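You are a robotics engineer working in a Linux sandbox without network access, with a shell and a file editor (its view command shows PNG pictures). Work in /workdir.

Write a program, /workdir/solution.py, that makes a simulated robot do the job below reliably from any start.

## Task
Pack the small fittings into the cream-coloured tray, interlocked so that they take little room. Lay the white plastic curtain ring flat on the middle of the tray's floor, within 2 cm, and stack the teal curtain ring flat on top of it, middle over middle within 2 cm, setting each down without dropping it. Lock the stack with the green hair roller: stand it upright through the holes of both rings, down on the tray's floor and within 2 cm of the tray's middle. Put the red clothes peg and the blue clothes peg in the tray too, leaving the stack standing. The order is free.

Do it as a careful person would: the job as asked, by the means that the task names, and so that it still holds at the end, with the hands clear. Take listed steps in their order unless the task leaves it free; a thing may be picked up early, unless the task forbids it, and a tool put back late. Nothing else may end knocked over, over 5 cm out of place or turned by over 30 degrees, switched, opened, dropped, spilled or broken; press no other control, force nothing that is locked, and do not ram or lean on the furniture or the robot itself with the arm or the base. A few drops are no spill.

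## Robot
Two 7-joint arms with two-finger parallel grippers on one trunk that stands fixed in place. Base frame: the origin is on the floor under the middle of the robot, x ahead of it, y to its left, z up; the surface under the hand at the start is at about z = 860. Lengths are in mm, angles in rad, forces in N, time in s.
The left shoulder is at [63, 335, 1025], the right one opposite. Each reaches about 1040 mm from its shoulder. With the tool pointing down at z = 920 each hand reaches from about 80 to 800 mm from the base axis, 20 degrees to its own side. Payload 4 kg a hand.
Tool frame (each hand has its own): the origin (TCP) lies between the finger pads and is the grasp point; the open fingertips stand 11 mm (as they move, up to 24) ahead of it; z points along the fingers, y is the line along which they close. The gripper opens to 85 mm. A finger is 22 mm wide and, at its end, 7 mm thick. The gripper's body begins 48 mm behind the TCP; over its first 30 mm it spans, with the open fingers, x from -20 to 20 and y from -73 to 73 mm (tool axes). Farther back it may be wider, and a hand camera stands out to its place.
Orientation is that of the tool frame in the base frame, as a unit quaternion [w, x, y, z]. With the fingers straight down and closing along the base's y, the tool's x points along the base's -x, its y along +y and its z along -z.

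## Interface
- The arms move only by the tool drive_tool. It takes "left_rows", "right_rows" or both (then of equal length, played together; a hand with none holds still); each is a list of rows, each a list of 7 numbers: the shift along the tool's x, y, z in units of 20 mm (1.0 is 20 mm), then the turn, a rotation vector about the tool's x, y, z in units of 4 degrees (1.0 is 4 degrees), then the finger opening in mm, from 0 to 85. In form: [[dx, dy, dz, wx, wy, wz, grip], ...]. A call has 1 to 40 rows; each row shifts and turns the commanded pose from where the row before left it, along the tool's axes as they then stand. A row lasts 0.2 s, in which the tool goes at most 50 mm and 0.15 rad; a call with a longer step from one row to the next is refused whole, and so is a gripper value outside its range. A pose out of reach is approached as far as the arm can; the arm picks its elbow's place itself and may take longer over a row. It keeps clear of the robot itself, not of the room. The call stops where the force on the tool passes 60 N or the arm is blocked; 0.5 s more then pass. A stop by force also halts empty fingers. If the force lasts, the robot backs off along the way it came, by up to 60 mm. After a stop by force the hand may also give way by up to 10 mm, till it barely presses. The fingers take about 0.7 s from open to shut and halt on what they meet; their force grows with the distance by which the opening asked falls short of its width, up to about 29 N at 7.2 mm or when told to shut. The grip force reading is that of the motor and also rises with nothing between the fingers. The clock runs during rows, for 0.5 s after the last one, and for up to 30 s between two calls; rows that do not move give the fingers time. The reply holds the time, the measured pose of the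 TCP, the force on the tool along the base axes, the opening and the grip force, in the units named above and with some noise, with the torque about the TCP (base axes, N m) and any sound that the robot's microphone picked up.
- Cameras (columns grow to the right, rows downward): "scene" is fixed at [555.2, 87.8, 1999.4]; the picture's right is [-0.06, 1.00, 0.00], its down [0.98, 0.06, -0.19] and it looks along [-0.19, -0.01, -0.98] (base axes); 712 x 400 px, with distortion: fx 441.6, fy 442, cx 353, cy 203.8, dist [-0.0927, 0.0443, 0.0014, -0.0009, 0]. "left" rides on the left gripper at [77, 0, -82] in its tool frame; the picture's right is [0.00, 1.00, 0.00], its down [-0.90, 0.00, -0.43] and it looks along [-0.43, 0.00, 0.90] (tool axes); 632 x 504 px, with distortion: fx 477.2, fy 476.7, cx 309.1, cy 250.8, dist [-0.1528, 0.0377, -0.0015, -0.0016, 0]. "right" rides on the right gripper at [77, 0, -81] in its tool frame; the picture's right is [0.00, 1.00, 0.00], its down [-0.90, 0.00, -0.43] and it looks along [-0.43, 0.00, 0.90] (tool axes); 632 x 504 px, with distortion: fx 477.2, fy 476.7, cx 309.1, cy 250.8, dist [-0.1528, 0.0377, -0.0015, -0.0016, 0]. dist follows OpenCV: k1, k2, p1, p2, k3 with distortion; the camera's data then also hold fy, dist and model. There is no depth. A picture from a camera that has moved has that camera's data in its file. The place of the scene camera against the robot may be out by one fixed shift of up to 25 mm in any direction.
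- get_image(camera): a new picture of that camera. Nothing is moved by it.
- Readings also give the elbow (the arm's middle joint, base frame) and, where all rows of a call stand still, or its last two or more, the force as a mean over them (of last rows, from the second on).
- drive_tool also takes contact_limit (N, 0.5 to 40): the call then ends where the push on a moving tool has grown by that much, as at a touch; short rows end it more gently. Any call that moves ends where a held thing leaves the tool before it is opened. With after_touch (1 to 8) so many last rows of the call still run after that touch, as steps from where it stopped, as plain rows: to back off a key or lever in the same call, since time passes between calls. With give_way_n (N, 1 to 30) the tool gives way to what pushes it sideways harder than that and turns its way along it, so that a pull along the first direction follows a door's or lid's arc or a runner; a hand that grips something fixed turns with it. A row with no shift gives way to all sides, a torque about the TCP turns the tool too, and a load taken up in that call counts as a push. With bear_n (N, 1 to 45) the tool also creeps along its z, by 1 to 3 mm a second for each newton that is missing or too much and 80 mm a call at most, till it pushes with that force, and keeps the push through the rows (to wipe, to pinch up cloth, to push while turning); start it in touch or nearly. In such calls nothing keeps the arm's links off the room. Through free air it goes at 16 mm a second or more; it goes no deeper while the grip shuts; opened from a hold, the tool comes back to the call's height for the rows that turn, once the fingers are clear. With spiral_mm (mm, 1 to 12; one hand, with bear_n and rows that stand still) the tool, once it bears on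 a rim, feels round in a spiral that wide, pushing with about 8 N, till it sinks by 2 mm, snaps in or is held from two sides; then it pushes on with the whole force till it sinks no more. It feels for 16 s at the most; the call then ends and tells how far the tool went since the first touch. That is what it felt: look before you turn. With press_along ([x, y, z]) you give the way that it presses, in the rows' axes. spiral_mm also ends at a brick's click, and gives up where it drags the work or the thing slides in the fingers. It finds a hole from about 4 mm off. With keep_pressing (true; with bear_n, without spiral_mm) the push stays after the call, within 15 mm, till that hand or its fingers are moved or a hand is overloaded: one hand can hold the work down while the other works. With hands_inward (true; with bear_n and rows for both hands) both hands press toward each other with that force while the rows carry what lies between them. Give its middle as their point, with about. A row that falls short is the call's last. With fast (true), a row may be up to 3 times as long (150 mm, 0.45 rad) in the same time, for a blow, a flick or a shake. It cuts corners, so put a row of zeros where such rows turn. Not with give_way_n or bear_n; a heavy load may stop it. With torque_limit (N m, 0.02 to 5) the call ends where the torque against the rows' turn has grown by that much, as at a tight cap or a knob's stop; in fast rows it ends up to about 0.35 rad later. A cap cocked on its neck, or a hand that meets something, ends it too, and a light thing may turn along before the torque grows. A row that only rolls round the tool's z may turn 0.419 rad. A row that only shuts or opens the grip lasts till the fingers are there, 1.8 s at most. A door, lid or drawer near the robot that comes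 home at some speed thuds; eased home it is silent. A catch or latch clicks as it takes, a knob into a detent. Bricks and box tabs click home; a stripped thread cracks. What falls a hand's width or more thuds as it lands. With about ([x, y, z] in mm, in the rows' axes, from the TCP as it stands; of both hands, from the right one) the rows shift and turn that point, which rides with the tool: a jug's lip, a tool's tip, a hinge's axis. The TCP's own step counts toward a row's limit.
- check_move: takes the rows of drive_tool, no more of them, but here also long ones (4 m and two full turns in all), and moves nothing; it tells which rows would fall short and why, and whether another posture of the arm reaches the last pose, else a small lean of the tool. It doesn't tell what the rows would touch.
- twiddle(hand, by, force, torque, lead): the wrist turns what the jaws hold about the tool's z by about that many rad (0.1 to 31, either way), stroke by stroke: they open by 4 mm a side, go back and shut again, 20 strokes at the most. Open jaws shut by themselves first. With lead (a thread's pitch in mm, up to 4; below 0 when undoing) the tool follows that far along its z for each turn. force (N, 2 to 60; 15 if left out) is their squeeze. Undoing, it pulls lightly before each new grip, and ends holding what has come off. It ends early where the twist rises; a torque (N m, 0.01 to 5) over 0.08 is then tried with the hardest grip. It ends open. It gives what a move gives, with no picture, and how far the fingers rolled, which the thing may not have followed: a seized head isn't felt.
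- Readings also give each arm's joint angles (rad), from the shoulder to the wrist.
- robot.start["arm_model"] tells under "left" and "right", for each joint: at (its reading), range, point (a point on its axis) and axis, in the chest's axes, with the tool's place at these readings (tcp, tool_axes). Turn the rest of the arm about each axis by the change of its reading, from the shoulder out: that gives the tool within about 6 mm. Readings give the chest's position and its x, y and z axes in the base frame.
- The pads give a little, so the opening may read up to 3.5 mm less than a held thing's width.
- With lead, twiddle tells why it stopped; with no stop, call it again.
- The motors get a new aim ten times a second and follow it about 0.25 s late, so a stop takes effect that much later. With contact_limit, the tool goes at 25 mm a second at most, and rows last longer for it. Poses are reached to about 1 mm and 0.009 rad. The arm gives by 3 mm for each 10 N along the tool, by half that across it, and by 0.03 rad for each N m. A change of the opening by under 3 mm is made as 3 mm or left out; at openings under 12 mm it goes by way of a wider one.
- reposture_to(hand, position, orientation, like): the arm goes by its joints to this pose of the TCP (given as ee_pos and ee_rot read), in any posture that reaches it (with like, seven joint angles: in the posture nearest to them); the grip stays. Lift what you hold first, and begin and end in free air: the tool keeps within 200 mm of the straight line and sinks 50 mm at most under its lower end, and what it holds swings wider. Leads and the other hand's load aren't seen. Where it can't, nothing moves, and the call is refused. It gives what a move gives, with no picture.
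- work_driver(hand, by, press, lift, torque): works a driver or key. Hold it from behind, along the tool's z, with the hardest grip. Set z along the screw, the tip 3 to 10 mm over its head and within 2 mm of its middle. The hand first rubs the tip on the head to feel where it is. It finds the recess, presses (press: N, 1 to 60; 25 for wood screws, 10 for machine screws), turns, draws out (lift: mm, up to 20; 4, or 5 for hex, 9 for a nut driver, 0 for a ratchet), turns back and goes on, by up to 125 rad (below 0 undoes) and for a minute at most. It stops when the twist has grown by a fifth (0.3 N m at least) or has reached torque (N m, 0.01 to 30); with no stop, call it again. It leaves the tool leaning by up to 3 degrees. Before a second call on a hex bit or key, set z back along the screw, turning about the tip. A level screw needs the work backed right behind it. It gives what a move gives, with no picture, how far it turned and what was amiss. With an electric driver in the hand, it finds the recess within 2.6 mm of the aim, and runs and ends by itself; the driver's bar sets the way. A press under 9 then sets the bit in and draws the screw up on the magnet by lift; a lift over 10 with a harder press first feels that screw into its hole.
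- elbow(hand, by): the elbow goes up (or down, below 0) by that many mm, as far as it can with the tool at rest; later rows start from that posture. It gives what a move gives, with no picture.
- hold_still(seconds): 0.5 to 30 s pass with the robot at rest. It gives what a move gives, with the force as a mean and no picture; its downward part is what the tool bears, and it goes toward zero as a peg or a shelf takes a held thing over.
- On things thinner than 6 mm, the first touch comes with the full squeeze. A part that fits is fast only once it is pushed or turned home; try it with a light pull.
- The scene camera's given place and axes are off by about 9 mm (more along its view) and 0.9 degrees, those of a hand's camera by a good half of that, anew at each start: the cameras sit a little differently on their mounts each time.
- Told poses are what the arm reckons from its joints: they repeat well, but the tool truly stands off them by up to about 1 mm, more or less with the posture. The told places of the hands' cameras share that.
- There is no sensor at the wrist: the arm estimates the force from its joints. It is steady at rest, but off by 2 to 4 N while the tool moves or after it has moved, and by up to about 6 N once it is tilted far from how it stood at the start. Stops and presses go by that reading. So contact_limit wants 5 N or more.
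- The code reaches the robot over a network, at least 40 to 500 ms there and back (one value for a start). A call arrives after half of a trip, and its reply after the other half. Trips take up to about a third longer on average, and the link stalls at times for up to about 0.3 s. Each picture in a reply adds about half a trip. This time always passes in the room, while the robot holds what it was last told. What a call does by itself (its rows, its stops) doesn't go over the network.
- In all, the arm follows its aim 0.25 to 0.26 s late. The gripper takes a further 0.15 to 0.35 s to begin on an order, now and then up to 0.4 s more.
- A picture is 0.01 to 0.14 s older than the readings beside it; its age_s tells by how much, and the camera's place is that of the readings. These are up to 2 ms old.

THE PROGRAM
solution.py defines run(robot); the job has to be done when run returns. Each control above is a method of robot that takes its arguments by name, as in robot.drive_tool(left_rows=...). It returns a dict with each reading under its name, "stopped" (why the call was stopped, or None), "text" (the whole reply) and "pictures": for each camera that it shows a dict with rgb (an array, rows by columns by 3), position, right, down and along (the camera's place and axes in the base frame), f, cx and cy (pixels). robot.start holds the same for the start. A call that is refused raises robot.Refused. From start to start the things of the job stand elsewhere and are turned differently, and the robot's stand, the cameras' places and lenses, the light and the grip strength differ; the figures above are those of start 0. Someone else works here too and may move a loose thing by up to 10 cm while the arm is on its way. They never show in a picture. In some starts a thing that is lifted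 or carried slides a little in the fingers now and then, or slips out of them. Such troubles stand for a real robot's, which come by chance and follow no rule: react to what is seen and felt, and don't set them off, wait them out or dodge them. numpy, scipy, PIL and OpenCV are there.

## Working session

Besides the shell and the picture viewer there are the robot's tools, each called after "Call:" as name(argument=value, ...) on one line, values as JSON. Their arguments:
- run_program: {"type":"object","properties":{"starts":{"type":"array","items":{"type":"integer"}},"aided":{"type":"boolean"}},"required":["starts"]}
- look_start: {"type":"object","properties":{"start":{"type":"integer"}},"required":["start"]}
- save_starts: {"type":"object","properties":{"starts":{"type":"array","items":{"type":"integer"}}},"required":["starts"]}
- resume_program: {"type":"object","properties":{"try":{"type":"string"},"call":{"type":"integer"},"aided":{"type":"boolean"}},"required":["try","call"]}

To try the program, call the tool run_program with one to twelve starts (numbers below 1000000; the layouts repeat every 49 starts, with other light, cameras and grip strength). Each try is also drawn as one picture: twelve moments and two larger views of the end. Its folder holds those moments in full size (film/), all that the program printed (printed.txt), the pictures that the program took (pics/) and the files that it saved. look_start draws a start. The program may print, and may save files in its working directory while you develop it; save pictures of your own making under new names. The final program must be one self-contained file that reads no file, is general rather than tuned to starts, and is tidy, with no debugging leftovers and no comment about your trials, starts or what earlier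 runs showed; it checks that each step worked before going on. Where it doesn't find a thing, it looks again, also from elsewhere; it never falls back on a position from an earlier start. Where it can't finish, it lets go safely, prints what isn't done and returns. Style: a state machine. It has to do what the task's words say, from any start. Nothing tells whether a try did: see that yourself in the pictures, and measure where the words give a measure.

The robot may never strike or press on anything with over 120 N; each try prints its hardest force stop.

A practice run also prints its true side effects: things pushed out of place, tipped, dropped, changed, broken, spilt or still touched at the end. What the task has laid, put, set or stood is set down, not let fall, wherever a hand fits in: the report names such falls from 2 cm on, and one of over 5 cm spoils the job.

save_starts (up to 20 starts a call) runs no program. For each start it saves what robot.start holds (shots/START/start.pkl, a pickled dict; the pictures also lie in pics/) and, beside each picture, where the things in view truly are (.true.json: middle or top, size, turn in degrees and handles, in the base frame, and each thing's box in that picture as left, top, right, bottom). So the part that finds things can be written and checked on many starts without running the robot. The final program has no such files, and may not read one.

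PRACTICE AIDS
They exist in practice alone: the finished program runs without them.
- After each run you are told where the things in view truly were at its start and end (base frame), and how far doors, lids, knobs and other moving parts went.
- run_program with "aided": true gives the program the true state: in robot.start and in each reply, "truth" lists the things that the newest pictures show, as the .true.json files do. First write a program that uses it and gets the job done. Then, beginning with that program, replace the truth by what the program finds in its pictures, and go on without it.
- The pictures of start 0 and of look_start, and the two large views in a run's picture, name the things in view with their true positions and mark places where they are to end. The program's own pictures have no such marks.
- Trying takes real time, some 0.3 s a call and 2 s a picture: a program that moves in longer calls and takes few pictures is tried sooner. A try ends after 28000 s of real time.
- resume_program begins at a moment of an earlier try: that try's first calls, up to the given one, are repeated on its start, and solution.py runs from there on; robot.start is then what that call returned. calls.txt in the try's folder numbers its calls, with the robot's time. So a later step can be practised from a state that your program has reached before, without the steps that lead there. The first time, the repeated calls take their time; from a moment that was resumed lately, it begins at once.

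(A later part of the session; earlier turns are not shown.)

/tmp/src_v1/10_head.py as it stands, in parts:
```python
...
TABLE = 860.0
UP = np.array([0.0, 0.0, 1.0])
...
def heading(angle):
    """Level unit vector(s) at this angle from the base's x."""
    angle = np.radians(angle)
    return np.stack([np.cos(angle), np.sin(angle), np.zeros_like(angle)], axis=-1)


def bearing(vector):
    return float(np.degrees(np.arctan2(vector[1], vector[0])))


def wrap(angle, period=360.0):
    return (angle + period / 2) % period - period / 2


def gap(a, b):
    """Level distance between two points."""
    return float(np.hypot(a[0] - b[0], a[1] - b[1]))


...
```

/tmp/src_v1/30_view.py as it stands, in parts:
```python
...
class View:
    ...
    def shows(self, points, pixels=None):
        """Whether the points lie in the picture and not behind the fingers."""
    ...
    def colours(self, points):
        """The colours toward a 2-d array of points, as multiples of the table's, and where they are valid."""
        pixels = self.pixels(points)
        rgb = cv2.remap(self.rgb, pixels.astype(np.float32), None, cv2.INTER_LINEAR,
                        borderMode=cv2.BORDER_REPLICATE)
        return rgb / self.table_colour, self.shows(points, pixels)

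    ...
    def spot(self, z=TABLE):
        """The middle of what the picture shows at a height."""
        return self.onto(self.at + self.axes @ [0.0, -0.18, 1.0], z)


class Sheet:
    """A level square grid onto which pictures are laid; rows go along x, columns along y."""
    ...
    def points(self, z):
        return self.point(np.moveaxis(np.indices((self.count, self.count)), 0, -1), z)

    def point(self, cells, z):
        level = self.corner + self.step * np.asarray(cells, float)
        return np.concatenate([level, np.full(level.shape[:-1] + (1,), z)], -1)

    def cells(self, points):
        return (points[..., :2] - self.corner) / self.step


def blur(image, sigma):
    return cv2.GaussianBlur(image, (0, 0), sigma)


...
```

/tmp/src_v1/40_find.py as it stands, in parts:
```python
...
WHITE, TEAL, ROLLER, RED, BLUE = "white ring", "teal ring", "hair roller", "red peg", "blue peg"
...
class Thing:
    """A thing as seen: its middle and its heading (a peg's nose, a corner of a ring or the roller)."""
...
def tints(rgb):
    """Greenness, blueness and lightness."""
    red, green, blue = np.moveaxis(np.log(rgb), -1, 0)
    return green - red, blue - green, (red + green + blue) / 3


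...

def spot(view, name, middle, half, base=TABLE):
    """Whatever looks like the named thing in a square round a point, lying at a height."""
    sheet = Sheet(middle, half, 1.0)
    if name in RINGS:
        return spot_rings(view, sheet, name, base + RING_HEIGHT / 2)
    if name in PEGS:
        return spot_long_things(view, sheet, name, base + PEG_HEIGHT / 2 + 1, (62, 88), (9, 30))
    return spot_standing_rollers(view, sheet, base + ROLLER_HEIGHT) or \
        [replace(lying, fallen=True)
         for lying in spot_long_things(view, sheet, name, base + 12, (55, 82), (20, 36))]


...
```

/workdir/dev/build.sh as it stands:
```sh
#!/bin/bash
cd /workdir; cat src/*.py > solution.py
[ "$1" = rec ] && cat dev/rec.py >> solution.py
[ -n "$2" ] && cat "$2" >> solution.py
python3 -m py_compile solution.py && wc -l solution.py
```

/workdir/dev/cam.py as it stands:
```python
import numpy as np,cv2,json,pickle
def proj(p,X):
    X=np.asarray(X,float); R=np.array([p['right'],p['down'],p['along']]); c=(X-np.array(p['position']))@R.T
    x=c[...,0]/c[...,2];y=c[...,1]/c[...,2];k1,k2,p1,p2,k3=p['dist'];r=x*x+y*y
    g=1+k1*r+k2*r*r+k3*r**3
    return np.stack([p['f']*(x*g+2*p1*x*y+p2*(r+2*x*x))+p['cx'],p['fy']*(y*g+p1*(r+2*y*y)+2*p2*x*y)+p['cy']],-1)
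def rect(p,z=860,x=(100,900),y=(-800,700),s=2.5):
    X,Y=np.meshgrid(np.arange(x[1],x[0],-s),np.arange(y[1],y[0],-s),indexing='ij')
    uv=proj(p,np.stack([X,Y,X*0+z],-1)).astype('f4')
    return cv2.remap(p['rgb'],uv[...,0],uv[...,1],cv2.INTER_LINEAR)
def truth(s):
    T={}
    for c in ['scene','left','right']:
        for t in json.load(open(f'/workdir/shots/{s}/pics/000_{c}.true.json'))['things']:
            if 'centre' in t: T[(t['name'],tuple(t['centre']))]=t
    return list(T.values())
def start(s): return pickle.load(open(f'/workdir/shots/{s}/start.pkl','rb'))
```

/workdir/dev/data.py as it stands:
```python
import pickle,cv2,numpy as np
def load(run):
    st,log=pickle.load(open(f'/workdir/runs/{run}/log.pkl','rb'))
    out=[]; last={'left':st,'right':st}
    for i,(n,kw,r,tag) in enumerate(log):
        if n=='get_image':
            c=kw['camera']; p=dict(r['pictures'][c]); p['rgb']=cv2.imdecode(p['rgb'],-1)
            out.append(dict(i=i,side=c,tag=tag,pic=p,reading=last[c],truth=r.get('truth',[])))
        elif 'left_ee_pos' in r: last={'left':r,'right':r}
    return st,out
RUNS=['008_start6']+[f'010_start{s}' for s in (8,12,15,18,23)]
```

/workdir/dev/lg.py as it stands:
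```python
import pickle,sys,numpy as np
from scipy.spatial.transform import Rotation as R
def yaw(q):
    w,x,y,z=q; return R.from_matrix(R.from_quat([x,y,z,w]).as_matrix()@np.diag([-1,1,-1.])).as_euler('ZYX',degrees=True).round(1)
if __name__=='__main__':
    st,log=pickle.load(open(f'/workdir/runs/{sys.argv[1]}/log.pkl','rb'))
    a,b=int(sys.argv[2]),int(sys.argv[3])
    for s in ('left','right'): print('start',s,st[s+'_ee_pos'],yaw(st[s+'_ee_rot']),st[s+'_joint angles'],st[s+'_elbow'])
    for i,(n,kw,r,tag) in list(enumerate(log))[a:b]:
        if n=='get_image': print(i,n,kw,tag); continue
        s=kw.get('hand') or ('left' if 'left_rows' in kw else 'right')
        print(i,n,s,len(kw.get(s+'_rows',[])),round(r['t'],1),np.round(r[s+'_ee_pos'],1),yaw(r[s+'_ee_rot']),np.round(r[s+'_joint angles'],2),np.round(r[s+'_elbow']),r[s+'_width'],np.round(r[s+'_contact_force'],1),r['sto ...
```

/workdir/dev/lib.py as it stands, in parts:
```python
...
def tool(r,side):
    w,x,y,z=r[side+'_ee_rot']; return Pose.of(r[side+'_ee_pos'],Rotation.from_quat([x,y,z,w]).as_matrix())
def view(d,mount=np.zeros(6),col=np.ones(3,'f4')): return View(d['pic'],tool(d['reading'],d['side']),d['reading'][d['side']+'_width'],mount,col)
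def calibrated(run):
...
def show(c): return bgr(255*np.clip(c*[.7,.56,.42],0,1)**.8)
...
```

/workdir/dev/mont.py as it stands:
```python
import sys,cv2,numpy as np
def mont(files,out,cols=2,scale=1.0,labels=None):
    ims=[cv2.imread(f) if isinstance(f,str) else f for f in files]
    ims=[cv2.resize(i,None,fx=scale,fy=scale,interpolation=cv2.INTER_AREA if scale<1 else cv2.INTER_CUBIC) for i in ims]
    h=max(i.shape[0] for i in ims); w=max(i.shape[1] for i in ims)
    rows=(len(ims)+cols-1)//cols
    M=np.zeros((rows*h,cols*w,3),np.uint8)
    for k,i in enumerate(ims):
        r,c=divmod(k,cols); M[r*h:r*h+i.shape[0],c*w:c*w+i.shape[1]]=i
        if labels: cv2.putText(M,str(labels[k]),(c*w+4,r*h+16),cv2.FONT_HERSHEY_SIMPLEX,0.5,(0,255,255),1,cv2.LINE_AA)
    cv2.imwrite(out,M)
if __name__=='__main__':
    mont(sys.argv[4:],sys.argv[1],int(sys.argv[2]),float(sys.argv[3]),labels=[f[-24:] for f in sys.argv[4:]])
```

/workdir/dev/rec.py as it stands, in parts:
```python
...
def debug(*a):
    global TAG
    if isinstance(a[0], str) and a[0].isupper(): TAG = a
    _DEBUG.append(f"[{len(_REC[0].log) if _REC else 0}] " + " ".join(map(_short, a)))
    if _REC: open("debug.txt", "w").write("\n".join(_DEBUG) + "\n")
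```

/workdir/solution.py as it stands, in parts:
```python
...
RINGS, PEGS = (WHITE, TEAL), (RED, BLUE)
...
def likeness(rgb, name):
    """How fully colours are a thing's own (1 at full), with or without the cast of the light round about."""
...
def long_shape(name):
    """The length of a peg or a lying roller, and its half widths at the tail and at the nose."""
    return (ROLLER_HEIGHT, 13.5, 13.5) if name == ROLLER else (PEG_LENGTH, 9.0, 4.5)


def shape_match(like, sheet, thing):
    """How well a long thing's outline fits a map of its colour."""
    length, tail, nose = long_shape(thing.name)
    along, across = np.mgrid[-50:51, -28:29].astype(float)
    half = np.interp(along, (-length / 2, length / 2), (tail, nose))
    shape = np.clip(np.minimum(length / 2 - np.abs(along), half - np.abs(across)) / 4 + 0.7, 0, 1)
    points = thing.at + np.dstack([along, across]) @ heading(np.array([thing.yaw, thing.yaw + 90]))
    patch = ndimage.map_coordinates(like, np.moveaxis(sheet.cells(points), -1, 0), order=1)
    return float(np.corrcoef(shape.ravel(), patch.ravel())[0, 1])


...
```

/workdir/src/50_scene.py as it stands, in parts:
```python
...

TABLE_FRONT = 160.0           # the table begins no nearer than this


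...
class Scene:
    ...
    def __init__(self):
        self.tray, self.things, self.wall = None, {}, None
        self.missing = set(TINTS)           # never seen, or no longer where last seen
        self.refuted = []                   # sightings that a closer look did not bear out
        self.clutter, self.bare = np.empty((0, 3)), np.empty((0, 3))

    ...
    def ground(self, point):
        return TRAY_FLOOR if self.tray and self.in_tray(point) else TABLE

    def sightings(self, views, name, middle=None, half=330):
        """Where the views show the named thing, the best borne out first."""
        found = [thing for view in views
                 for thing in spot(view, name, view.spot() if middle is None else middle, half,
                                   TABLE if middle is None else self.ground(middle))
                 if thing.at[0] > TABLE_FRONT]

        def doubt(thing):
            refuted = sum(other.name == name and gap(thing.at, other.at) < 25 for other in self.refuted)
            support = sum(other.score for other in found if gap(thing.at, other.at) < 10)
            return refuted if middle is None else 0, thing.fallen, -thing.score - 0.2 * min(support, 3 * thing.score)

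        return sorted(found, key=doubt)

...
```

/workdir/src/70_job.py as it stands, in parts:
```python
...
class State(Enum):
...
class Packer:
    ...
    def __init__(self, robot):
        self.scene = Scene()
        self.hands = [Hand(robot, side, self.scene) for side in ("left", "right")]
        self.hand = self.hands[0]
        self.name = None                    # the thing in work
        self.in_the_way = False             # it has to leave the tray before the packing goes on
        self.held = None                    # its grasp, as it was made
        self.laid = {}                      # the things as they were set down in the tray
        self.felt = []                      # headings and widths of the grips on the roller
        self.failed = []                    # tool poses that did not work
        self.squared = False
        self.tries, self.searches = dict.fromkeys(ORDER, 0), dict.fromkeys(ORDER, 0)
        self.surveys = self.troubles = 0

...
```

```bash
cd /workdir && cat > /tmp/fp.py <<'E'
from lib import *
ims=[]
for run,at in (('010_start8',(617,451)),('010_start23',(234,375)),('011_start25',(247,-128)),('010_start23',(385,-552)),('011_start0',(686,562))):
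    o=calibrated(run); best=None
    for d in o[:40]:
        v=d['view']
        if v.tool.at[2]<1100 or not v.shows(np.array([*at,867.])): continue
        f=[t for n in PEGS for t in spot(v,n,at,100) if gap(t.at,at)<15]
        if f or best is None: best=(v,f)
        if f: break
    if best is None: print('unseen',run); continue
    v,f=best; print(run,f)
    im,ok=v.colours(Sheet(at,100,.7).points(867)); ims.append(show(im*(.6+.4*ok[...,None])))
mont(ims,'view/a.png',5,1)
E
dev/py /tmp/fp.py
```

```text
010_start8 [Thing(name='blue peg', at=array([616.74, 451.  , 867.  ]), yaw=89.95630766211539, score=0.7137391420457991, fallen=False)]
010_start23 [Thing(name='blue peg', at=array([234.01, 375.55, 867.  ]), yaw=91.91785430961066, score=0.8091591542905265, fallen=False)]
011_start25 [Thing(name='blue peg', at=array([ 247.1 , -128.08,  867.  ]), yaw=-97.20447655187593, score=0.7958923601670634, fallen=False)]
010_start23 []
011_start0 [Thing(name='red peg', at=array([686.9 , 561.53, 867.  ]), yaw=90.45524226918702, score=0.8917177391869116, fallen=False)]
```

View /workdir/view/a.png

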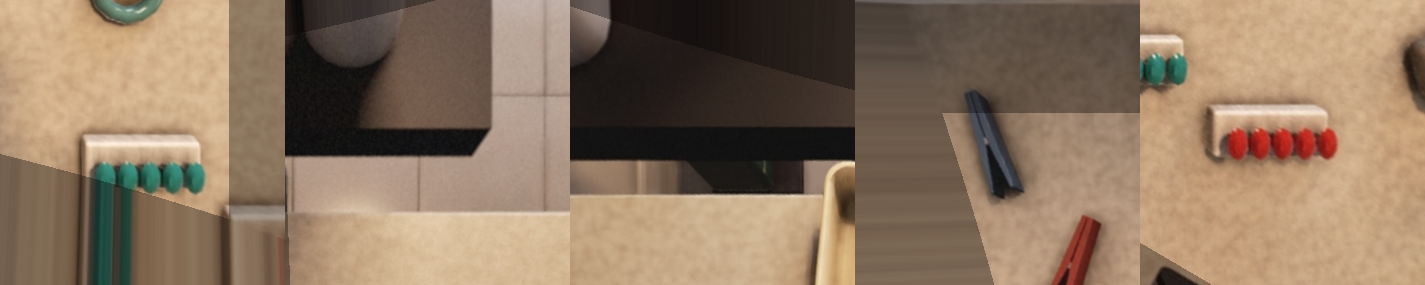

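```bash
cd /workdir && python3 - <<'E'
p='src/40_find.py'; s=open(p).read()
a=s.index("def shape_match"); b=s.index("def spot(view")
s=s[:a]+'''def patch_round(image, sheet, thing):
    """An image's values round a long thing, in rows from its tail to its nose."""
    points = thing.at + np.dstack(np.mgrid[-50:51, -28:29]) @ heading(np.array([thing.yaw, thing.yaw + 90]))
    return ndimage.map_coordinates(image, np.moveaxis(sheet.cells(points), -1, 0), order=1, mode="nearest")


def rate_long_thing(like, light, sheet, thing):
    """Head a guess the way that its outline fits best, and score the fit; a peg's taper counts extra."""
    length, tail, nose = long_shape(thing.name)
    along, across = np.mgrid[-50:51, -28:29]
    inside = np.minimum(length / 2 - np.abs(along), np.interp(along, (-length / 2, length / 2), (tail, nose)) - abs(across))
    shape, patch = np.clip(inside / 4 + 0.7, 0, 1).ravel(), patch_round(like, sheet, thing).ravel()
    ahead, behind = np.corrcoef(shape, patch)[0, 1], np.corrcoef(shape[::-1], patch)[0, 1]
    if max(ahead, behind) < 0.75 or np.median(patch_round(light, sheet, thing)[inside < -4]) < -1.3:
        return thing
    return replace(thing, yaw=thing.yaw + 180 * (behind > ahead), score=max(ahead, behind) + 2 * abs(ahead - behind))


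def spot_long_things(view, sheet, name, z):
    """Patches of a peg's or a lying roller's colour and shape."""
    rgb, seen = view.colours(sheet.points(z))
    rgb = blur(rgb, 0.7)
    light = tints(rgb)[2]
    like = likeness(rgb, name) * seen * ndimage.binary_dilation(light > -2.1, iterations=3)
    border = ~ndimage.binary_erosion(seen, iterations=3)
    length, tail, _ = long_shape(name)
    things = []
    for least in (0.3, 0.45, 0.6):
        labels, _ = ndimage.label(ndimage.binary_closing(like > least, iterations=2))
        for label in np.setdiff1d(np.flatnonzero(np.bincount(labels.ravel()) > 400), np.r_[0, labels[border]]):
            points = sheet.point(np.argwhere(labels == label), z)
            middle = points.mean(0)
            way = np.linalg.eigh(np.cov(points.T))[1][:, -1]
            ends = np.percentile((points - middle) @ way, [0.5, 99.5])
            sides = np.percentile((points - middle) @ np.cross(UP, way), [1, 99])
            if -9 < np.ptp(ends) - length < 18 and np.ptp(sides) < 2 * tail + 12:
                guess = Thing(name, middle + way * ends.mean(), bearing(way), fallen=name == ROLLER)
                things.append(rate_long_thing(np.clip(like / least - 0.5, 0, 1), light, sheet, guess))
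    things = sorted((thing for thing in things if thing.score), key=lambda thing: -thing.score)
    return [thing for i, thing in enumerate(things) if all(gap(thing.at, other.at) > 20 for other in things[:i])]


'''+s[b:]
open(p,'w').write(s)
E
cat > /tmp/det2.py <<'E'
from lib import *
from cam import truth
from collections import defaultdict
for run in RUNS+['011_start0','011_start25']:
    s=int(run.split('start')[1]); o=calibrated(run)[:75]
    for name in PEGS:
        G=[]
        for d in o:
            for th in spot(d['view'],name,d['view'].spot(),250):
                for g in G:
                    if gap(g[0].at,th.at)<15: g.append(th); break
                else: G.append([th])
        for g in G: print(run,name,g[0].at[:2].round(),len(g),np.percentile([t.score for t in g],[0,15,50,100]),'yawspread',np.ptp([wrap(t.yaw-g[0].yaw) for t in g]).round())
E
dev/py /tmp/det2.py
```

```text
008_start6 blue peg [ 401. -378.] 12 [1.13 1.13 1.14 1.17] yawspread 0.0
010_start8 red peg [ 607. -180.] 5 [1.14 1.15 1.18 1.19] yawspread 1.0
010_start8 blue peg [ 350. -310.] 6 [1.13 1.13 1.15 1.16] yawspread 1.0
010_start12 red peg [ 338. -122.] 5 [1.14 1.16 1.18 1.19] yawspread 0.0
010_start12 blue peg [ 273. -374.] 10 [1.11 1.13 1.16 1.18] yawspread 0.0
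010_start12 blue peg [170. 194.] 1 [0.86 0.86 0.86 0.86] yawspread 0.0
010_start15 red peg [ 359. -289.] 8 [1.13 1.15 1.16 1.18] yawspread 1.0
010_start15 blue peg [ 522. -126.] 9 [1.13 1.14 1.17 1.18] yawspread 1.0
010_start18 red peg [ 356. -417.] 6 [1.11 1.13 1.14 1.17] yawspread 0.0
010_start18 blue peg [ 438. -289.] 9 [1.1  1.11 1.12 1.17] yawspread 1.0
010_start18 blue peg [169. 267.] 1 [0.91 0.91 0.91 0.91] yawspread 0.0
010_start18 blue peg [168.  21.] 1 [0.83 0.83 0.83 0.83] yawspread 0.0
010_start23 red peg [ 472. -498.] 2 [1.07 1.08 1.1  1.14] yawspread 0.0
011_start0 red peg [ 504. -423.] 8 [1.11 1.13 1.14 1.17] yawspread 1.0
011_start0 red peg [455.   9.] 6 [0.78 0.78 0.99 1.2 ] yawspread 176.0
011_start0 red peg [687. 562.] 19 [0.85 0.85 0.9  0.92] yawspread 180.0
011_start0 blue peg [ 438. -195.] 6 [1.07 1.08 1.12 1.14] yawspread 0.0
011_start0 blue peg [459.   2.] 26 [1.01 1.1  1.17 1.24] yawspread 1.0
011_start0 blue peg [455.  24.] 1 [0.91 0.91 0.91 0.91] yawspread 0.0
011_start25 red peg [ 358. -520.] 6 [0.94 1.04 1.12 1.17] yawspread 0.0
011_start25 red peg [ 453. -513.] 7 [1.12 1.13 1.14 1.14] yawspread 0.0
011_start25 red peg [367.  -5.] 20 [0.95 1.09 1.14 1.19] yawspread 1.0
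011_start25 red peg [688. 560.] 2 [0.91 0.91 0.91 0.91] yawspread 0.0
011_start25 blue peg [ 541. -340.] 10 [1.03 1.13 1.16 1.21] yawspread 1.0
011_start25 blue peg [375. 109.] 14 [0.98 1.   1.05 1.1 ] yawspread 2.0
```

```bash
cd /workdir && python3 - <<'E'
p='src/50_scene.py'; s=open(p).read()
s=s.replace('''        self.refuted = []  ''','''        self.dropped = set()                # these may lie any way up
        self.refuted = []  ''')
s=s.replace('''        found = [thing for view in views
                 for thing in spot(view, name, view.spot() if middle is None else middle, half,
                                   TABLE if middle is None else self.ground(middle))
                 if thing.at[0] > TABLE_FRONT]
''','''        least = TAPERED if name in PEGS and (middle is None or name not in self.dropped) else 0.0
        found = [thing for view in views
                 for thing in spot(view, name, view.spot() if middle is None else middle, half,
                                   TABLE if middle is None else self.ground(middle))
                 if thing.at[0] > TABLE_FRONT and thing.score > least]
''')
s=s.replace("TABLE_FRONT = 160.0           # the table begins no nearer than this\n","TABLE_FRONT = 180.0           # nothing lies nearer to the robot than this\nTAPERED = 0.97                # a peg's least score when it shows its taper\n")
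open(p,'w').write(s)
p='src/70_job.py'; s=open(p).read()
s=s.replace('''            self.held = None
        return State.CHECK if''','''            self.scene.dropped.add(self.name)
            self.held = None
        return State.CHECK if''')
open(p,'w').write(s)
E
dev/build.sh rec
```

```text
1669 solution.py
```

Call:
run_program(starts=[0,25,6,12], aided=true)

```text
start 0: the program ran to its end; ended at 527 s after 338 calls; force stops 0; side effects: none; picture: runs/012_start0/film.png
truly, at the start (base frame, mm): curtain ring middle [527.0, -152.0, 866.0], turned -85.0 degrees; sorting tray top [400.0, 17.0, 864.0], turned 80.0 degrees; curtain ring middle [593.0, 364.0, 866.0], turned 170.0 degrees; hair roller middle [485.0, 563.0, 891.0], turned -11.0 degrees; clothes peg middle [500.0, -426.0, 866.0], turned -50.0 degrees; sorting tray middle [400.0, 17.0, 882.0], turned 80.0 degrees; clothes peg middle [433.0, -196.0, 866.0], turned -64.0 degrees; peg jaw middle [441.0, -194.0, 866.0], turned to -0.0 degrees (shut 0.0, open 18.0); bath sponge middle [630.0, -250.0, 876.0]; peg jaw middle [507.0, -422.0, 866.0], turned to -0.0 degrees (shut 0.0, open 18.0); wax tin middle [670.0, 250.0, 895.0], turned -90.0 degrees
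truly, at the end (base frame, mm): curtain ring middle [398.0, 18.0, 870.0], turned -79.0 degrees; sorting tray top [400.0, 17.0, 864.0], turned 80.0 degrees; curtain ring middle [398.0, 18.0, 882.0], turned 101.0 degrees; hair roller middle [397.0, 18.0, 895.0], turned -80.0 degrees; clothes peg middle [347.0, 26.0, 870.0], turned 80.0 degrees; sorting tray middle [400.0, 17.0, 882.0], turned 80.0 degrees; clothes peg middle [451.0, 11.0, 870.0], turned -99.0 degrees; teal gel nail stand middle [630.0, 450.0, 873.0], turned -90.0 degrees
truly, parts that move: peg jaw turns from 0 (shut) to 18 (open) degrees: -0 at the start, -0 to -0 on the way, -0 at the end; peg jaw turns from 0 (shut) to 18 (open) degrees: -0 at the start, -0 to -0 on the way, -0 at the end; peg jaw turns from 0 (shut) to 18 (open) degrees: -0 at the start, -0 to -0 on the way, -0 at the end; wax warmer dial turns from 0 (shut) to 240 (open) degrees: 0 at the start, 0 to 0 on the way, 0 at the end; water flosser switch turns from 0 (shut) to 20 (open) degrees: -0 at the start, -0 to -0 on the way, -0 at the end; peg jaw turns from 0 (shut) to 18 (open) degrees: -0 at the start, -0 to -0 on the way, -0 at the end; peg jaw turns from 0 (shut) to 18 (open) degrees: -0 at the start, -0 to -0 on the way, -0 at the end; peg jaw turns from 0 (shut) to 18 (open) degrees: -0 at the start, -0 to -0 on the way, -0 at the end
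Done: the stack is locked and both pegs are in the tray.

start 25: the program ran to its end; ended at 502 s after 250 calls; force stops 0; side effects: none; picture: runs/012_start25/film.png
truly, at the start (base frame, mm): curtain ring middle [704.0, -294.0, 866.0], turned -15.0 degrees; sorting tray top [373.0, 50.0, 864.0], turned -5.0 degrees; curtain ring middle [461.0, 325.0, 866.0], turned 144.0 degrees; hair roller middle [516.0, 159.0, 891.0], turned 79.0 degrees; clothes peg middle [361.0, -518.0, 866.0], turned 148.0 degrees; sorting tray middle [373.0, 50.0, 882.0], turned -5.0 degrees; clothes peg middle [544.0, -337.0, 866.0], turned 174.0 degrees; wax tin middle [670.0, 250.0, 895.0], turned -90.0 degrees; peg jaw middle [542.0, -345.0, 866.0], turned to -0.0 degrees (shut 0.0, open 18.0); nail polish bottle middle [660.0, 350.0, 896.0], turned -70.0 degrees; rechargeable battery middle [700.0, -66.0, 885.0], turned -90.0 degrees; peg jaw middle [355.0, -524.0, 866.0], turned to -0.0 degrees (shut 0.0, open 18.0); rechargeable battery middle [680.0, -98.0, 885.0], turned -90.0 degrees; bath sponge middle [630.0, -250.0, 876.0]; wax warmer dial middle [773.0, 240.0, 903.0], turned to 0.0 degrees (shut 0.0, open 240.0); rechargeable battery middle [700.0, -130.0, 885.0], turned -90.0 degrees
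truly, at the end (base frame, mm): curtain ring middle [372.0, 53.0, 870.0], turned 61.0 degrees; sorting tray top [373.0, 50.0, 864.0], turned -5.0 degrees; curtain ring middle [372.0, 54.0, 882.0], turned 122.0 degrees; hair roller middle [372.0, 54.0, 895.0], turned 62.0 degrees; clothes peg middle [369.0, 0.0, 870.0], turned 177.0 degrees; sorting tray middle [373.0, 50.0, 882.0], turned -5.0 degrees; clothes peg middle [379.0, 111.0, 870.0], turned 177.0 degrees; peg jaw middle [377.0, 103.0, 870.0], turned to -0.0 degrees (shut 0.0, open 18.0); teal gel nail stand middle [630.0, 450.0, 873.0], turned -90.0 degrees
truly, parts that move: peg jaw turns from 0 (shut) to 18 (open) degrees: -0 at the start, -0 to -0 on the way, -0 at the end; peg jaw turns from 0 (shut) to 18 (open) degrees: -0 at the start, -0 to -0 on the way, -0 at the end; wax warmer dial turns from 0 (shut) to 240 (open) degrees: 0 at the start, 0 to 0 on the way, 0 at the end; peg jaw turns from 0 (shut) to 18 (open) degrees: -0 at the start, -0 to -0 on the way, -0 at the end; peg jaw turns from 0 (shut) to 18 (open) degrees: -0 at the start, -0 to -0 on the way, -0 at the end; peg jaw turns from 0 (shut) to 18 (open) degrees: -0 at the start, -0 to -0 on the way, -0 at the end; peg jaw turns from 0 (shut) to 18 (open) degrees: -0 at the start, -0 to -0 on the way, -0 at the end; peg jaw turns from 0 (shut) to 18 (open) degrees: -0 at the start, -0 to -0 on the way, -0 at the end
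Done: the stack is locked and both pegs are in the tray.

start 6: the program ran to its end; ended at 776 s after 495 calls; force stops 0; side effects: none; picture: runs/012_start6/film.png
truly, at the start (base frame, mm): curtain ring middle [318.0, -445.0, 866.0], turned 72.0 degrees; sorting tray top [447.0, -45.0, 864.0], turned -144.0 degrees; curtain ring middle [672.0, 77.0, 866.0], turned -146.0 degrees; hair roller middle [280.0, 237.0, 891.0], turned 100.0 degrees; clothes peg middle [333.0, -575.0, 866.0], turned 45.0 degrees; sorting tray middle [447.0, -45.0, 882.0], turned -144.0 degrees; clothes peg middle [402.0, -374.0, 866.0], turned 156.0 degrees; peg jaw middle [396.0, -381.0, 866.0], turned to -0.0 degrees (shut 0.0, open 18.0); peg jaw middle [329.0, -568.0, 866.0], turned to -0.0 degrees (shut 0.0, open 18.0); bath sponge middle [580.0, -250.0, 876.0]; rechargeable battery middle [630.0, -75.0, 885.0], turned -90.0 degrees; rechargeable battery middle [650.0, -43.0, 885.0], turned -90.0 degrees; rechargeable battery middle [630.0, -139.0, 885.0], turned -90.0 degrees; rechargeable battery middle [650.0, -107.0, 885.0], turned -90.0 degrees; electric toothbrush middle [700.0, -130.0, 971.0], turned -90.0 degrees
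truly, at the end (base frame, mm): curtain ring middle [448.0, -44.0, 870.0], turned -160.0 degrees; sorting tray top [448.0, -45.0, 864.0], turned -144.0 degrees; curtain ring middle [461.0, -55.0, 882.0], turned -64.0 degrees; hair roller middle [280.0, 237.0, 891.0], turned 100.0 degrees; clothes peg middle [482.0, -93.0, 870.0], turned 34.0 degrees; sorting tray middle [448.0, -45.0, 882.0], turned -144.0 degrees; clothes peg middle [413.0, 6.0, 870.0], turned -143.0 degrees; teal gel nail stand middle [580.0, 450.0, 873.0], turned -90.0 degrees; nail polish bottle middle [610.0, 350.0, 896.0], turned -70.0 degrees; bath sponge middle [580.0, -250.0, 876.0]
truly, parts that move: peg jaw turns from 0 (shut) to 18 (open) degrees: -0 at the start, -0 to -0 on the way, -0 at the end; peg jaw turns from 0 (shut) to 18 (open) degrees: -0 at the start, -0 to -0 on the way, -0 at the end; wax warmer dial turns from 0 (shut) to 240 (open) degrees: 0 at the start, 0 to 0 on the way, 0 at the end; peg jaw turns from 0 (shut) to 18 (open) degrees: -0 at the start, -0 to -0 on the way, -0 at the end; water flosser switch turns from 0 (shut) to 20 (open) degrees: -0 at the start, -0 to -0 on the way, -0 at the end; battery charger switch turns from 0 (shut) to 20 (open) degrees: 0 at the start, 0 to 0 on the way, 0 at the end; peg jaw turns from 0 (shut) to 18 (open) degrees: -0 at the start, -0 to -0 on the way, -0 at the end; peg jaw turns from 0 (shut) to 18 (open) degrees: -0 at the start, -0 to -0 on the way, -0 at the end
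grasp, teal ring: the grip reads 52.4 mm
grasp, teal ring: the grip reads 52.8 mm
grasp, teal ring: the grip reads 52.8 mm
grasp, teal ring: the grip reads 52.4 mm
grasp, teal ring: the grip reads 52.4 mm
grasp, teal ring: the grip reads 52.4 mm
grasp, white ring: no grasp leaves room for the hand
Not done: teal ring, hair roller

start 12: the program ran to its end; ended at 979 s after 588 calls; force stops 0; side effects: none; picture: runs/012_start12/film.png
truly, at the start (base frame, mm): curtain ring middle [359.0, -330.0, 866.0], turned -81.0 degrees; sorting tray top [305.0, 49.0, 864.0], turned -49.0 degrees; curtain ring middle [637.0, 167.0, 866.0], turned 5.0 degrees; hair roller middle [296.0, 245.0, 891.0], turned -37.0 degrees; clothes peg middle [338.0, -126.0, 866.0], turned 9.0 degrees; sorting tray middle [305.0, 49.0, 882.0], turned -49.0 degrees; clothes peg middle [273.0, -379.0, 866.0], turned 0.0 degrees; rechargeable battery middle [580.0, 77.0, 885.0], turned -90.0 degrees; rechargeable battery middle [600.0, 109.0, 885.0], turned -90.0 degrees; rechargeable battery middle [580.0, 13.0, 885.0], turned -90.0 degrees; rechargeable battery middle [600.0, 45.0, 885.0], turned -90.0 degrees; bath sponge middle [530.0, -200.0, 876.0]; peg jaw middle [338.0, -118.0, 866.0], turned to -0.0 degrees (shut 0.0, open 18.0); electric toothbrush middle [650.0, -80.0, 971.0], turned -90.0 degrees; wax tin middle [570.0, 300.0, 895.0], turned -90.0 degrees; peg jaw middle [275.0, -371.0, 866.0], turned to -0.0 degrees (shut 0.0, open 18.0)
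truly, at the end (base frame, mm): curtain ring middle [305.0, 52.0, 870.0], turned 2.0 degrees; sorting tray top [305.0, 49.0, 864.0], turned -49.0 degrees; curtain ring middle [305.0, 52.0, 882.0], turned 2.0 degrees; hair roller middle [305.0, 52.0, 895.0], turned -58.0 degrees; clothes peg middle [342.0, 85.0, 870.0], turned -49.0 degrees; sorting tray middle [305.0, 49.0, 882.0], turned -49.0 degrees; clothes peg middle [265.0, 17.0, 870.0], turned 130.0 degrees; teal gel nail stand middle [530.0, 500.0, 873.0], turned -90.0 degrees; nail polish bottle middle [560.0, 400.0, 896.0], turned -70.0 degrees; wax tin middle [570.0, 300.0, 895.0], turned -90.0 degrees; bath sponge middle [530.0, -200.0, 876.0]; peg jaw middle [350.0, 88.0, 870.0], turned to -0.0 degrees (shut 0.0, open 18.0); glass cloth middle [602.0, -432.0, 863.0], its own corners [[484.0, -326.0, 863.0], [494.0, -543.0, 863.0], [713.0, -534.0, 863.0], [704.0, -317.0, 863.0]], 100% lying open; nail polish bottle middle [620.0, 420.0, 896.0], turned -90.0 degrees; red gel nail stand middle [580.0, 600.0, 873.0], turned -90.0 degrees
truly, parts that move: peg jaw turns from 0 (shut) to 18 (open) degrees: -0 at the start, -0 to -0 on the way, -0 at the end; peg jaw turns from 0 (shut) to 18 (open) degrees: -0 at the start, -0 to -0 on the way, -0 at the end; peg jaw turns from 0 (shut) to 18 (open) degrees: -0 at the start, -0 to -0 on the way, -0 at the end; wax warmer dial turns from 0 (shut) to 240 (open) degrees: 0 at the start, 0 to 0 on the way, 0 at the end; water flosser switch turns from 0 (shut) to 20 (open) degrees: -0 at the start, -0 to -0 on the way, -0 at the end; peg jaw turns from 0 (shut) to 18 (open) degrees: -0 at the start, -0 to -0 on the way, -0 at the end; peg jaw turns from 0 (shut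) to 18 (open) degrees: -0 at the start, -0 to -0 on the way, -0 at the end; peg jaw turns from 0 (shut) to 18 (open) degrees: -0 at the start, -0 to -0 on the way, -0 at the end
Done: the stack is locked and both pegs are in the tray.
```

```bash
cd /workdir; cat > dev/dbg.sh <<'E'
#!/bin/bash
# compact view of a run's debug log
grep -v -E '^\[[0-9]+\] (CHOOSE|CHECK|INSPECT|GRASP|PLACE|UNFOLD) ' /workdir/runs/$1/debug.txt | sed -e 's/ \+/ /g; s/\[ /[/g; s/ \]/]/g; s/ peg//g; s/ ring//g; s/hair //g; s/<tray [^>]*> //; s/ s[0-9]\.[0-9]*>/>/g' | cut -c1-${2:-200}
E
chmod +x dev/dbg.sh; dev/dbg.sh 012_start6 170 | sed -n 8,75p
```

```text
[75] tray <red [481.3 -89.9 871.] y34> missing=teal
[85] grasp <blue [399.2 -377.5 867.] y156> ([387.3 -372.3 887.3] y156 p0 r0) o30 room43
[89] width 12.00
[90] placing <blue [414.5 1.3 870.] y216> ([404.1 -6.2 891.3] y-144 p0 r0) o22 room5
[96] set down 0.90 12.00
[106] tray <blue [414.5 1.8 871.] y-143> <red [481.1 -89.8 871.] y34> missing=teal
[116] grasp <white [318.9 -444.8 866.] y72> ([318.9 -444.8 883.3] y132 p0 r0) o64 room64
[120] width 46.80
[121] placing <white [447.2 -44. 870.] y100> ([447.7 -44.2 888.] y160 p0 r0) o56 room14
[127] set down 0.10 46.80
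[137] tray <blue [414.5 3.2 871.] y-142> <white [446.7 -42.7 869.8] y101> <red [481.1 -89.7 871.] y35> missing=teal
[137] SURVEY teal
[173] wall -638.00 <roller [281. 235.4 891.] y0> <blue [414.5 3.2 871.] y-142> <white [446.7 -42.7 869.8] y101> <red [481.1 -89.7 871.] y35> <teal [672. 76.5 866.] y0>
[180] tray <blue [416. 1.1 871.] y-143> <white [447.8 -42.7 871.1] y100> <red [481.2 -89.5 871.] y34> 
[193] grasp <teal [672.7 75.2 866.] y213> ([672.7 75.2 883.3] y93 p0 r0) o64 room26
[197] width 46.80
[198] placing <teal [447.8 -42.7 882.] y220> ([447.8 -42.5 899.1] y100 p0 r0) o56 room22
[200] aim [-0.1 -2.7 0.] 0.54
[205] set down 0.20 46.80
[214] tray <blue [416.7 1.3 871.] y-143> <white [448.7 -45. 877.] y89> <red [482.5 -90.6 871.] y34> <teal [449. -44.6 880.5] y221> 
[227] grasp <teal [448.5 -43.7 882.] y221> ([448.5 -43.7 899.3] y-19 p0 r0) o64 room-1
[231] width 46.80
[232] PUT_ASIDE teal
[232] placing <teal [360. -320. 866.] y551> ([359.8 -319.7 884.] y-49 p0 r0) o56 room198
[237] set down -0.20 46.80
[246] tray <blue [417. 1.8 871.] y-143> <white [447.9 -43.2 869.5] y101> <red [481.4 -89.2 871.] y34> 
[256] grasp <teal [359.3 -318.1 866.] y243> ([359.3 -318.1 883.3] y-177 p0 r0) o64 room83
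[260] width 47.20
[261] placing <teal [447.9 -43.2 882.] y281> ([448.1 -43. 899.5] y-139 p0 r0) o56 room11
[263] aim [-0.3 -0.2 0.] -1.70
[268] set down -0.20 47.20
[277] tray <blue [414.9 1.6 871.] y-143> <white [447.6 -43.4 870.] y99> <red [481.5 -90. 871.] y34> <teal [445.8 -44.5 877.3] y269> 
[277] SQUARE roller
[281] pinch 46.80 [0.3 -0.7 -0.3] 16.78
[287] pinch 46.80 [0.3 -1. -1.5] 4.19
[293] pinch 46.80 [0.5 -0.5 -1.5] 14.37
[303] tray <blue [416.3 1.1 871.] y-143> <white [446.1 -46.4 877.2] y106> <red [481.4 -89.4 871.] y34> <teal [447.3 -46.1 879.7] y285> 
[312] grasp <teal [448.1 -45.7 882.] y287> ([448.1 -45.7 899.3] y-73 p0 r0) o64 room-1
[316] width 52.40
[318] trouble the grip reads 52.4 mm
[318] RECOVER teal
[325] tray <blue [417.1 1.1 871.] y-143> <white [448.7 -45. 879.5] y106> <red [481.2 -89.3 871.] y34> <teal [449.1 -44.6 883.3] y288> 
[335] grasp <teal [448.6 -44.3 882.] y288> ([448.6 -44.3 899.3] y108 p0 r0) o56 room-1
[339] width 52.80
[341] trouble the grip reads 52.8 mm
[341] RECOVER teal
[348] tray <blue [417.1 3. 871.] y-141> <white [448.7 -45. 879.5] y106> <red [482.1 -89.1 871.] y35> <teal [449.3 -42.4 877.5] y288> 
[359] grasp <teal [450.2 -44.4 882.] y288> ([450.2 -44.4 899.3] y-12 p0 r0) o56 room-1
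[363] width 52.80
[365] trouble the grip reads 52.8 mm
[365] RECOVER teal
[372] tray <blue [417.4 1.8 871.] y-143> <white [462. -31.5 870.4] y117> <red [481.6 -89.1 871.] y34> <teal [449.6 -43.9 882.1] y289> 
[381] grasp <teal [449.4 -43.9 882.] y288> ([449.4 -43.9 899.3] y-132 p0 r0) o64 room5
[385] width 52.40
[387] trouble the grip reads 52.4 mm
[387] RECOVER teal
[395] tray <blue [415.2 1.8 871.] y-143> <white [461.4 -32.2 866.8] y117> <red [481.7 -89.8 871.] y34> <teal [448.8 -45.3 878.] y289> 
[405] grasp <teal [449.9 -44.5 882.] y289> ([449.9 -44.5 899.3] y169 p0 r0) o64 room9
[409] width 52.40
[411] trouble the grip reads 52.4 mm
[411] RECOVER teal
[418] tray <blue [415.5 2.8 871.] y-144> <white [459.7 -31.1 868.5] y200> <red [481.2 -89.8 871.] y35> <teal [449. -43.5 878.7] y267> 
[427] grasp <teal [450. -43.8 882.] y290> ([450. -43.8 899.3] y110 p0 r0) o64 room7
[431] width 52.40
[433] trouble the grip reads 52.4 mm
[433] RECOVER teal
[440] tray <blue [416.8 3.3 871.] y-141> <white [459.7 -31.1 868.5] y200> <red [481.9 -89. 871.] y35> <teal [451. -43.2 881.5] y290> 
[448] trouble no grasp leaves room for the hand
```

```bash
cd /workdir && dev/dbg.sh 012_start6 170 | sed -n '76,$p' | grep -v tray; cat > /tmp/t.py <<'E'
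from lib import *
o=calibrated('012_start6'); last=None
print(o[40]['truth'][:2])
for d in o:
    T=[(np.round(t['centre']).astype(int).tolist(),t.get('turn_deg',t.get('turn'))) for t in d['truth'] if t['name']=='curtain ring' and 'centre' in t and gap(t['centre'],(448,-44))<400 and t['centre'][0]<600]
    if T and T!=last: print(d['i'],T); last=T
E
dev/py /tmp/t.py
```

```text
[448] RECOVER white
[466] grasp <white [461.9 -31.9 870.] y117> ([465.6 -26.1 889.8] y-123 p-20 r0) o64 room-4
[470] width 46.80
[471] placing <white [448.4 -44. 870.] y200> ([443.2 -39.8 890.] y-40 p-20 r0) o56 room8
[482] set down 0.10 46.80
[492] FINISH white
[{'name': 'curtain ring', 'centre': [447.0, -43.0, 870.0], 'size': [54.0, 47.0, 12.0], 'yaw': 100.0, 'tilt': 0, 'foot_top_z': [864.0, 876.0]}, {'name': 'sorting tray', 'top': [447.0, -45.0, 864.0], 'size': [158.0, 188.0], 'yaw': -144.0}]
132 [([447, -43, 870], None)]
199 [([447, -43, 870], None), ([446, -41, 955], None)]
209 [([447, -43, 870], None), ([447, -44, 882], None)]
241 [([447, -43, 870], None), ([358, -318, 866], None)]
262 [([447, -43, 870], None), ([447, -44, 957], None)]
272 [([447, -43, 870], None), ([447, -44, 882], None)]
298 [([447, -46, 870], None), ([447, -45, 882], None)]
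320 [([447, -46, 870], None), ([448, -45, 882], None)]
343 [([447, -46, 870], None), ([449, -45, 882], None)]
367 [([461, -32, 870], None), ([449, -44, 882], None)]
390 [([461, -32, 870], None), ([449, -45, 882], None)]
435 [([461, -32, 870], None), ([450, -44, 882], None)]
487 [([448, -44, 870], None), ([461, -55, 882], None)]
```

```bash
cd /workdir && cat > /tmp/t.py <<'E'
from lib import *
o=calibrated('012_start6'); last=None
for d in o:
    T=[(np.round(t['centre']).astype(int).tolist(),t['yaw'],t['tilt']) for t in d['truth'] if t['name']=='curtain ring' and 'centre' in t and gap(t['centre'],(448,-44))<400 and t['centre'][0]<600]
    if T and T!=last: print(d['i'],T); last=T
D={d['i']:d for d in o}; print([i for i in D if 205<i<330])
ims=[]
for i in (213,255,276,302,311,324):
    d=D[min(D,key=lambda k:abs(k-i))]; v=d['view']; at=(359,-318) if i==255 else (448,-44)
    im,ok=v.colours(Sheet(at,45,.33).points(866 if i==255 else 882)); ims.append(show(im))
mont(ims,'view/a.png',6,.9)
E
dev/py /tmp/t.py; dev/py dev/lg.py 012_start6 352 368 | cut -c1-230
```

```text
132 [([447, -43, 870], 100.0, 0)]
199 [([447, -43, 870], 100.0, 0), ([446, -41, 955], -140.0, 0)]
209 [([447, -43, 870], 100.0, 0), ([447, -44, 882], -139.0, 0)]
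241 [([447, -43, 870], 100.0, 0), ([358, -318, 866], -169.0, 0)]
262 [([447, -43, 870], 100.0, 0), ([447, -44, 957], -140.0, 0)]
272 [([447, -43, 870], 100.0, 0), ([447, -44, 882], -142.0, 0)]
298 [([447, -46, 870], 90.0, 0), ([447, -45, 882], -150.0, 0)]
320 [([447, -46, 870], 90.0, 0), ([448, -45, 882], -150.0, 0)]
343 [([447, -46, 870], 90.0, 0), ([449, -45, 882], -149.0, 0)]
367 [([461, -32, 870], 117.0, 0), ([449, -44, 882], -148.0, 0)]
390 [([461, -32, 870], 117.0, 0), ([449, -45, 882], -148.0, 0)]
413 [([461, -32, 870], 117.0, 0), ([449, -45, 882], -147.0, 0)]
435 [([461, -32, 870], 117.0, 0), ([450, -44, 882], -147.0, 0)]
487 [([448, -44, 870], -160.0, 0), ([461, -55, 882], -64.0, 0)]
[209, 211, 213, 220, 222, 224, 226, 241, 243, 245, 249, 251, 253, 255, 262, 272, 274, 276, 298, 300, 302, 305, 307, 309, 311, 320, 322, 324, 328]
start left [375.5, -25.7, 1226.2] [ 0.  -0.1  0. ] [0.937, 0.473, 0.234, 0.654, -0.117, 2.023, 2.363] [179.0, 178.0, 1399.2]
start right [345.7, -419.1, 1190.6] [0. 0. 0.] [-0.279, -0.024, 0.026, 1.421, 0.0, 1.745, -2.836] [47.9, -332.1, 1445.0]
352 get_image {'camera': 'right'} ('INSPECT', 'teal ring')
353 drive_tool right 1 594.3 [ 398.1  -13.7 1120.1] [ 1.8 -0.1 -0.1] [ 0.71  0.36 -0.06  1.17  0.02  1.61  2.4 ] [ 177. -237. 1418.] 85.2 [-0.2  1.6 -0.1] 
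354 get_image {'camera': 'right'} ('INSPECT', 'teal ring')
355 drive_tool right 2 595.3 [ 368.7  -45.6 1119.4] [ 1.8 -0.2  0.1] [ 0.69  0.25 -0.08  1.33  0.02  1.56  2.41] [ 145. -267. 1432.] 85.2 [-0.4  1.2 -1.4] 
356 get_image {'camera': 'right'} ('INSPECT', 'teal ring')
357 drive_tool right 5 598.0 [448.6 -44.  973.4] [-11.1   0.2  -0.3] [ 0.64  0.48  0.01  1.48 -0.01  1.2   2.32] [ 217. -220. 1399.] 85.2 [0.1 0.3 0.1] 
358 get_image {'camera': 'right'} ('GRASP', 'teal ring')
359 drive_tool right 1 599.5 [449.9 -44.1 973.5] [-11.5   0.2  -0.3] [ 0.64  0.48  0.01  1.47 -0.01  1.2   2.32] [ 218. -219. 1399.] 56.4 [-0.9  1.8  0. ] 
360 drive_tool right 2 600.5 [449.9 -44.1 973.6] [-11.5   0.2  -0.3] [ 0.64  0.48  0.01  1.47 -0.01  1.2   2.32] [ 218. -220. 1399.] 56.4 [-1.   1.8  0. ] 
361 drive_tool right 15 604.1 [450.2 -44.5 899.5] [-11.5   0.2  -0.3] [ 0.63  0.56 -0.    1.6   0.    0.99  2.31] [ 243. -204. 1382.] 56.4 [-1.   0.6 -0.4] 
362 drive_tool right 2 605.9 [450.2 -44.5 899.8] [-11.5   0.2  -0.3] [ 0.63  0.56 -0.    1.6   0.    0.99  2.31] [ 243. -204. 1382.] 52.8 [-0.7  0.3 -0.4] 
363 drive_tool right 2 607.3 [450.2 -44.5 899.8] [-11.5   0.2  -0.3] [ 0.63  0.56 -0.    1.6   0.    0.99  2.31] [ 243. -204. 1382.] 56.4 [-0.7  0.4 -0.4] 
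364 drive_tool right 5 608.8 [450.  -44.6 974.4] [-11.5   0.2  -0.1] [ 0.64  0.47  0.01  1.47 -0.    1.2   2.32] [ 218. -220. 1399.] 56.4 [-0.3  0.4 -0.8] 
365 drive_tool right 6 610.6 [ 402.5  -25.1 1119.7] [-23.2  -0.2   0.2] [ 0.75  0.35  0.04  1.2  -0.01  1.6   2.02] [ 169. -236. 1420.] 85.2 [-0.7  1.2  0.4] 
366 drive_tool right 1 611.4 [ 402.6  -25.  1119.9] [-23.7   0.    0.2] [ 0.75  0.35  0.04  1.19 -0.01  1.6   2.02] [ 169. -236. 1420.] 85.2 [ 0.6  1.6 -0.1] 
367 get_image {'camera': 'right'} ('CHECK', 'teal ring')
```

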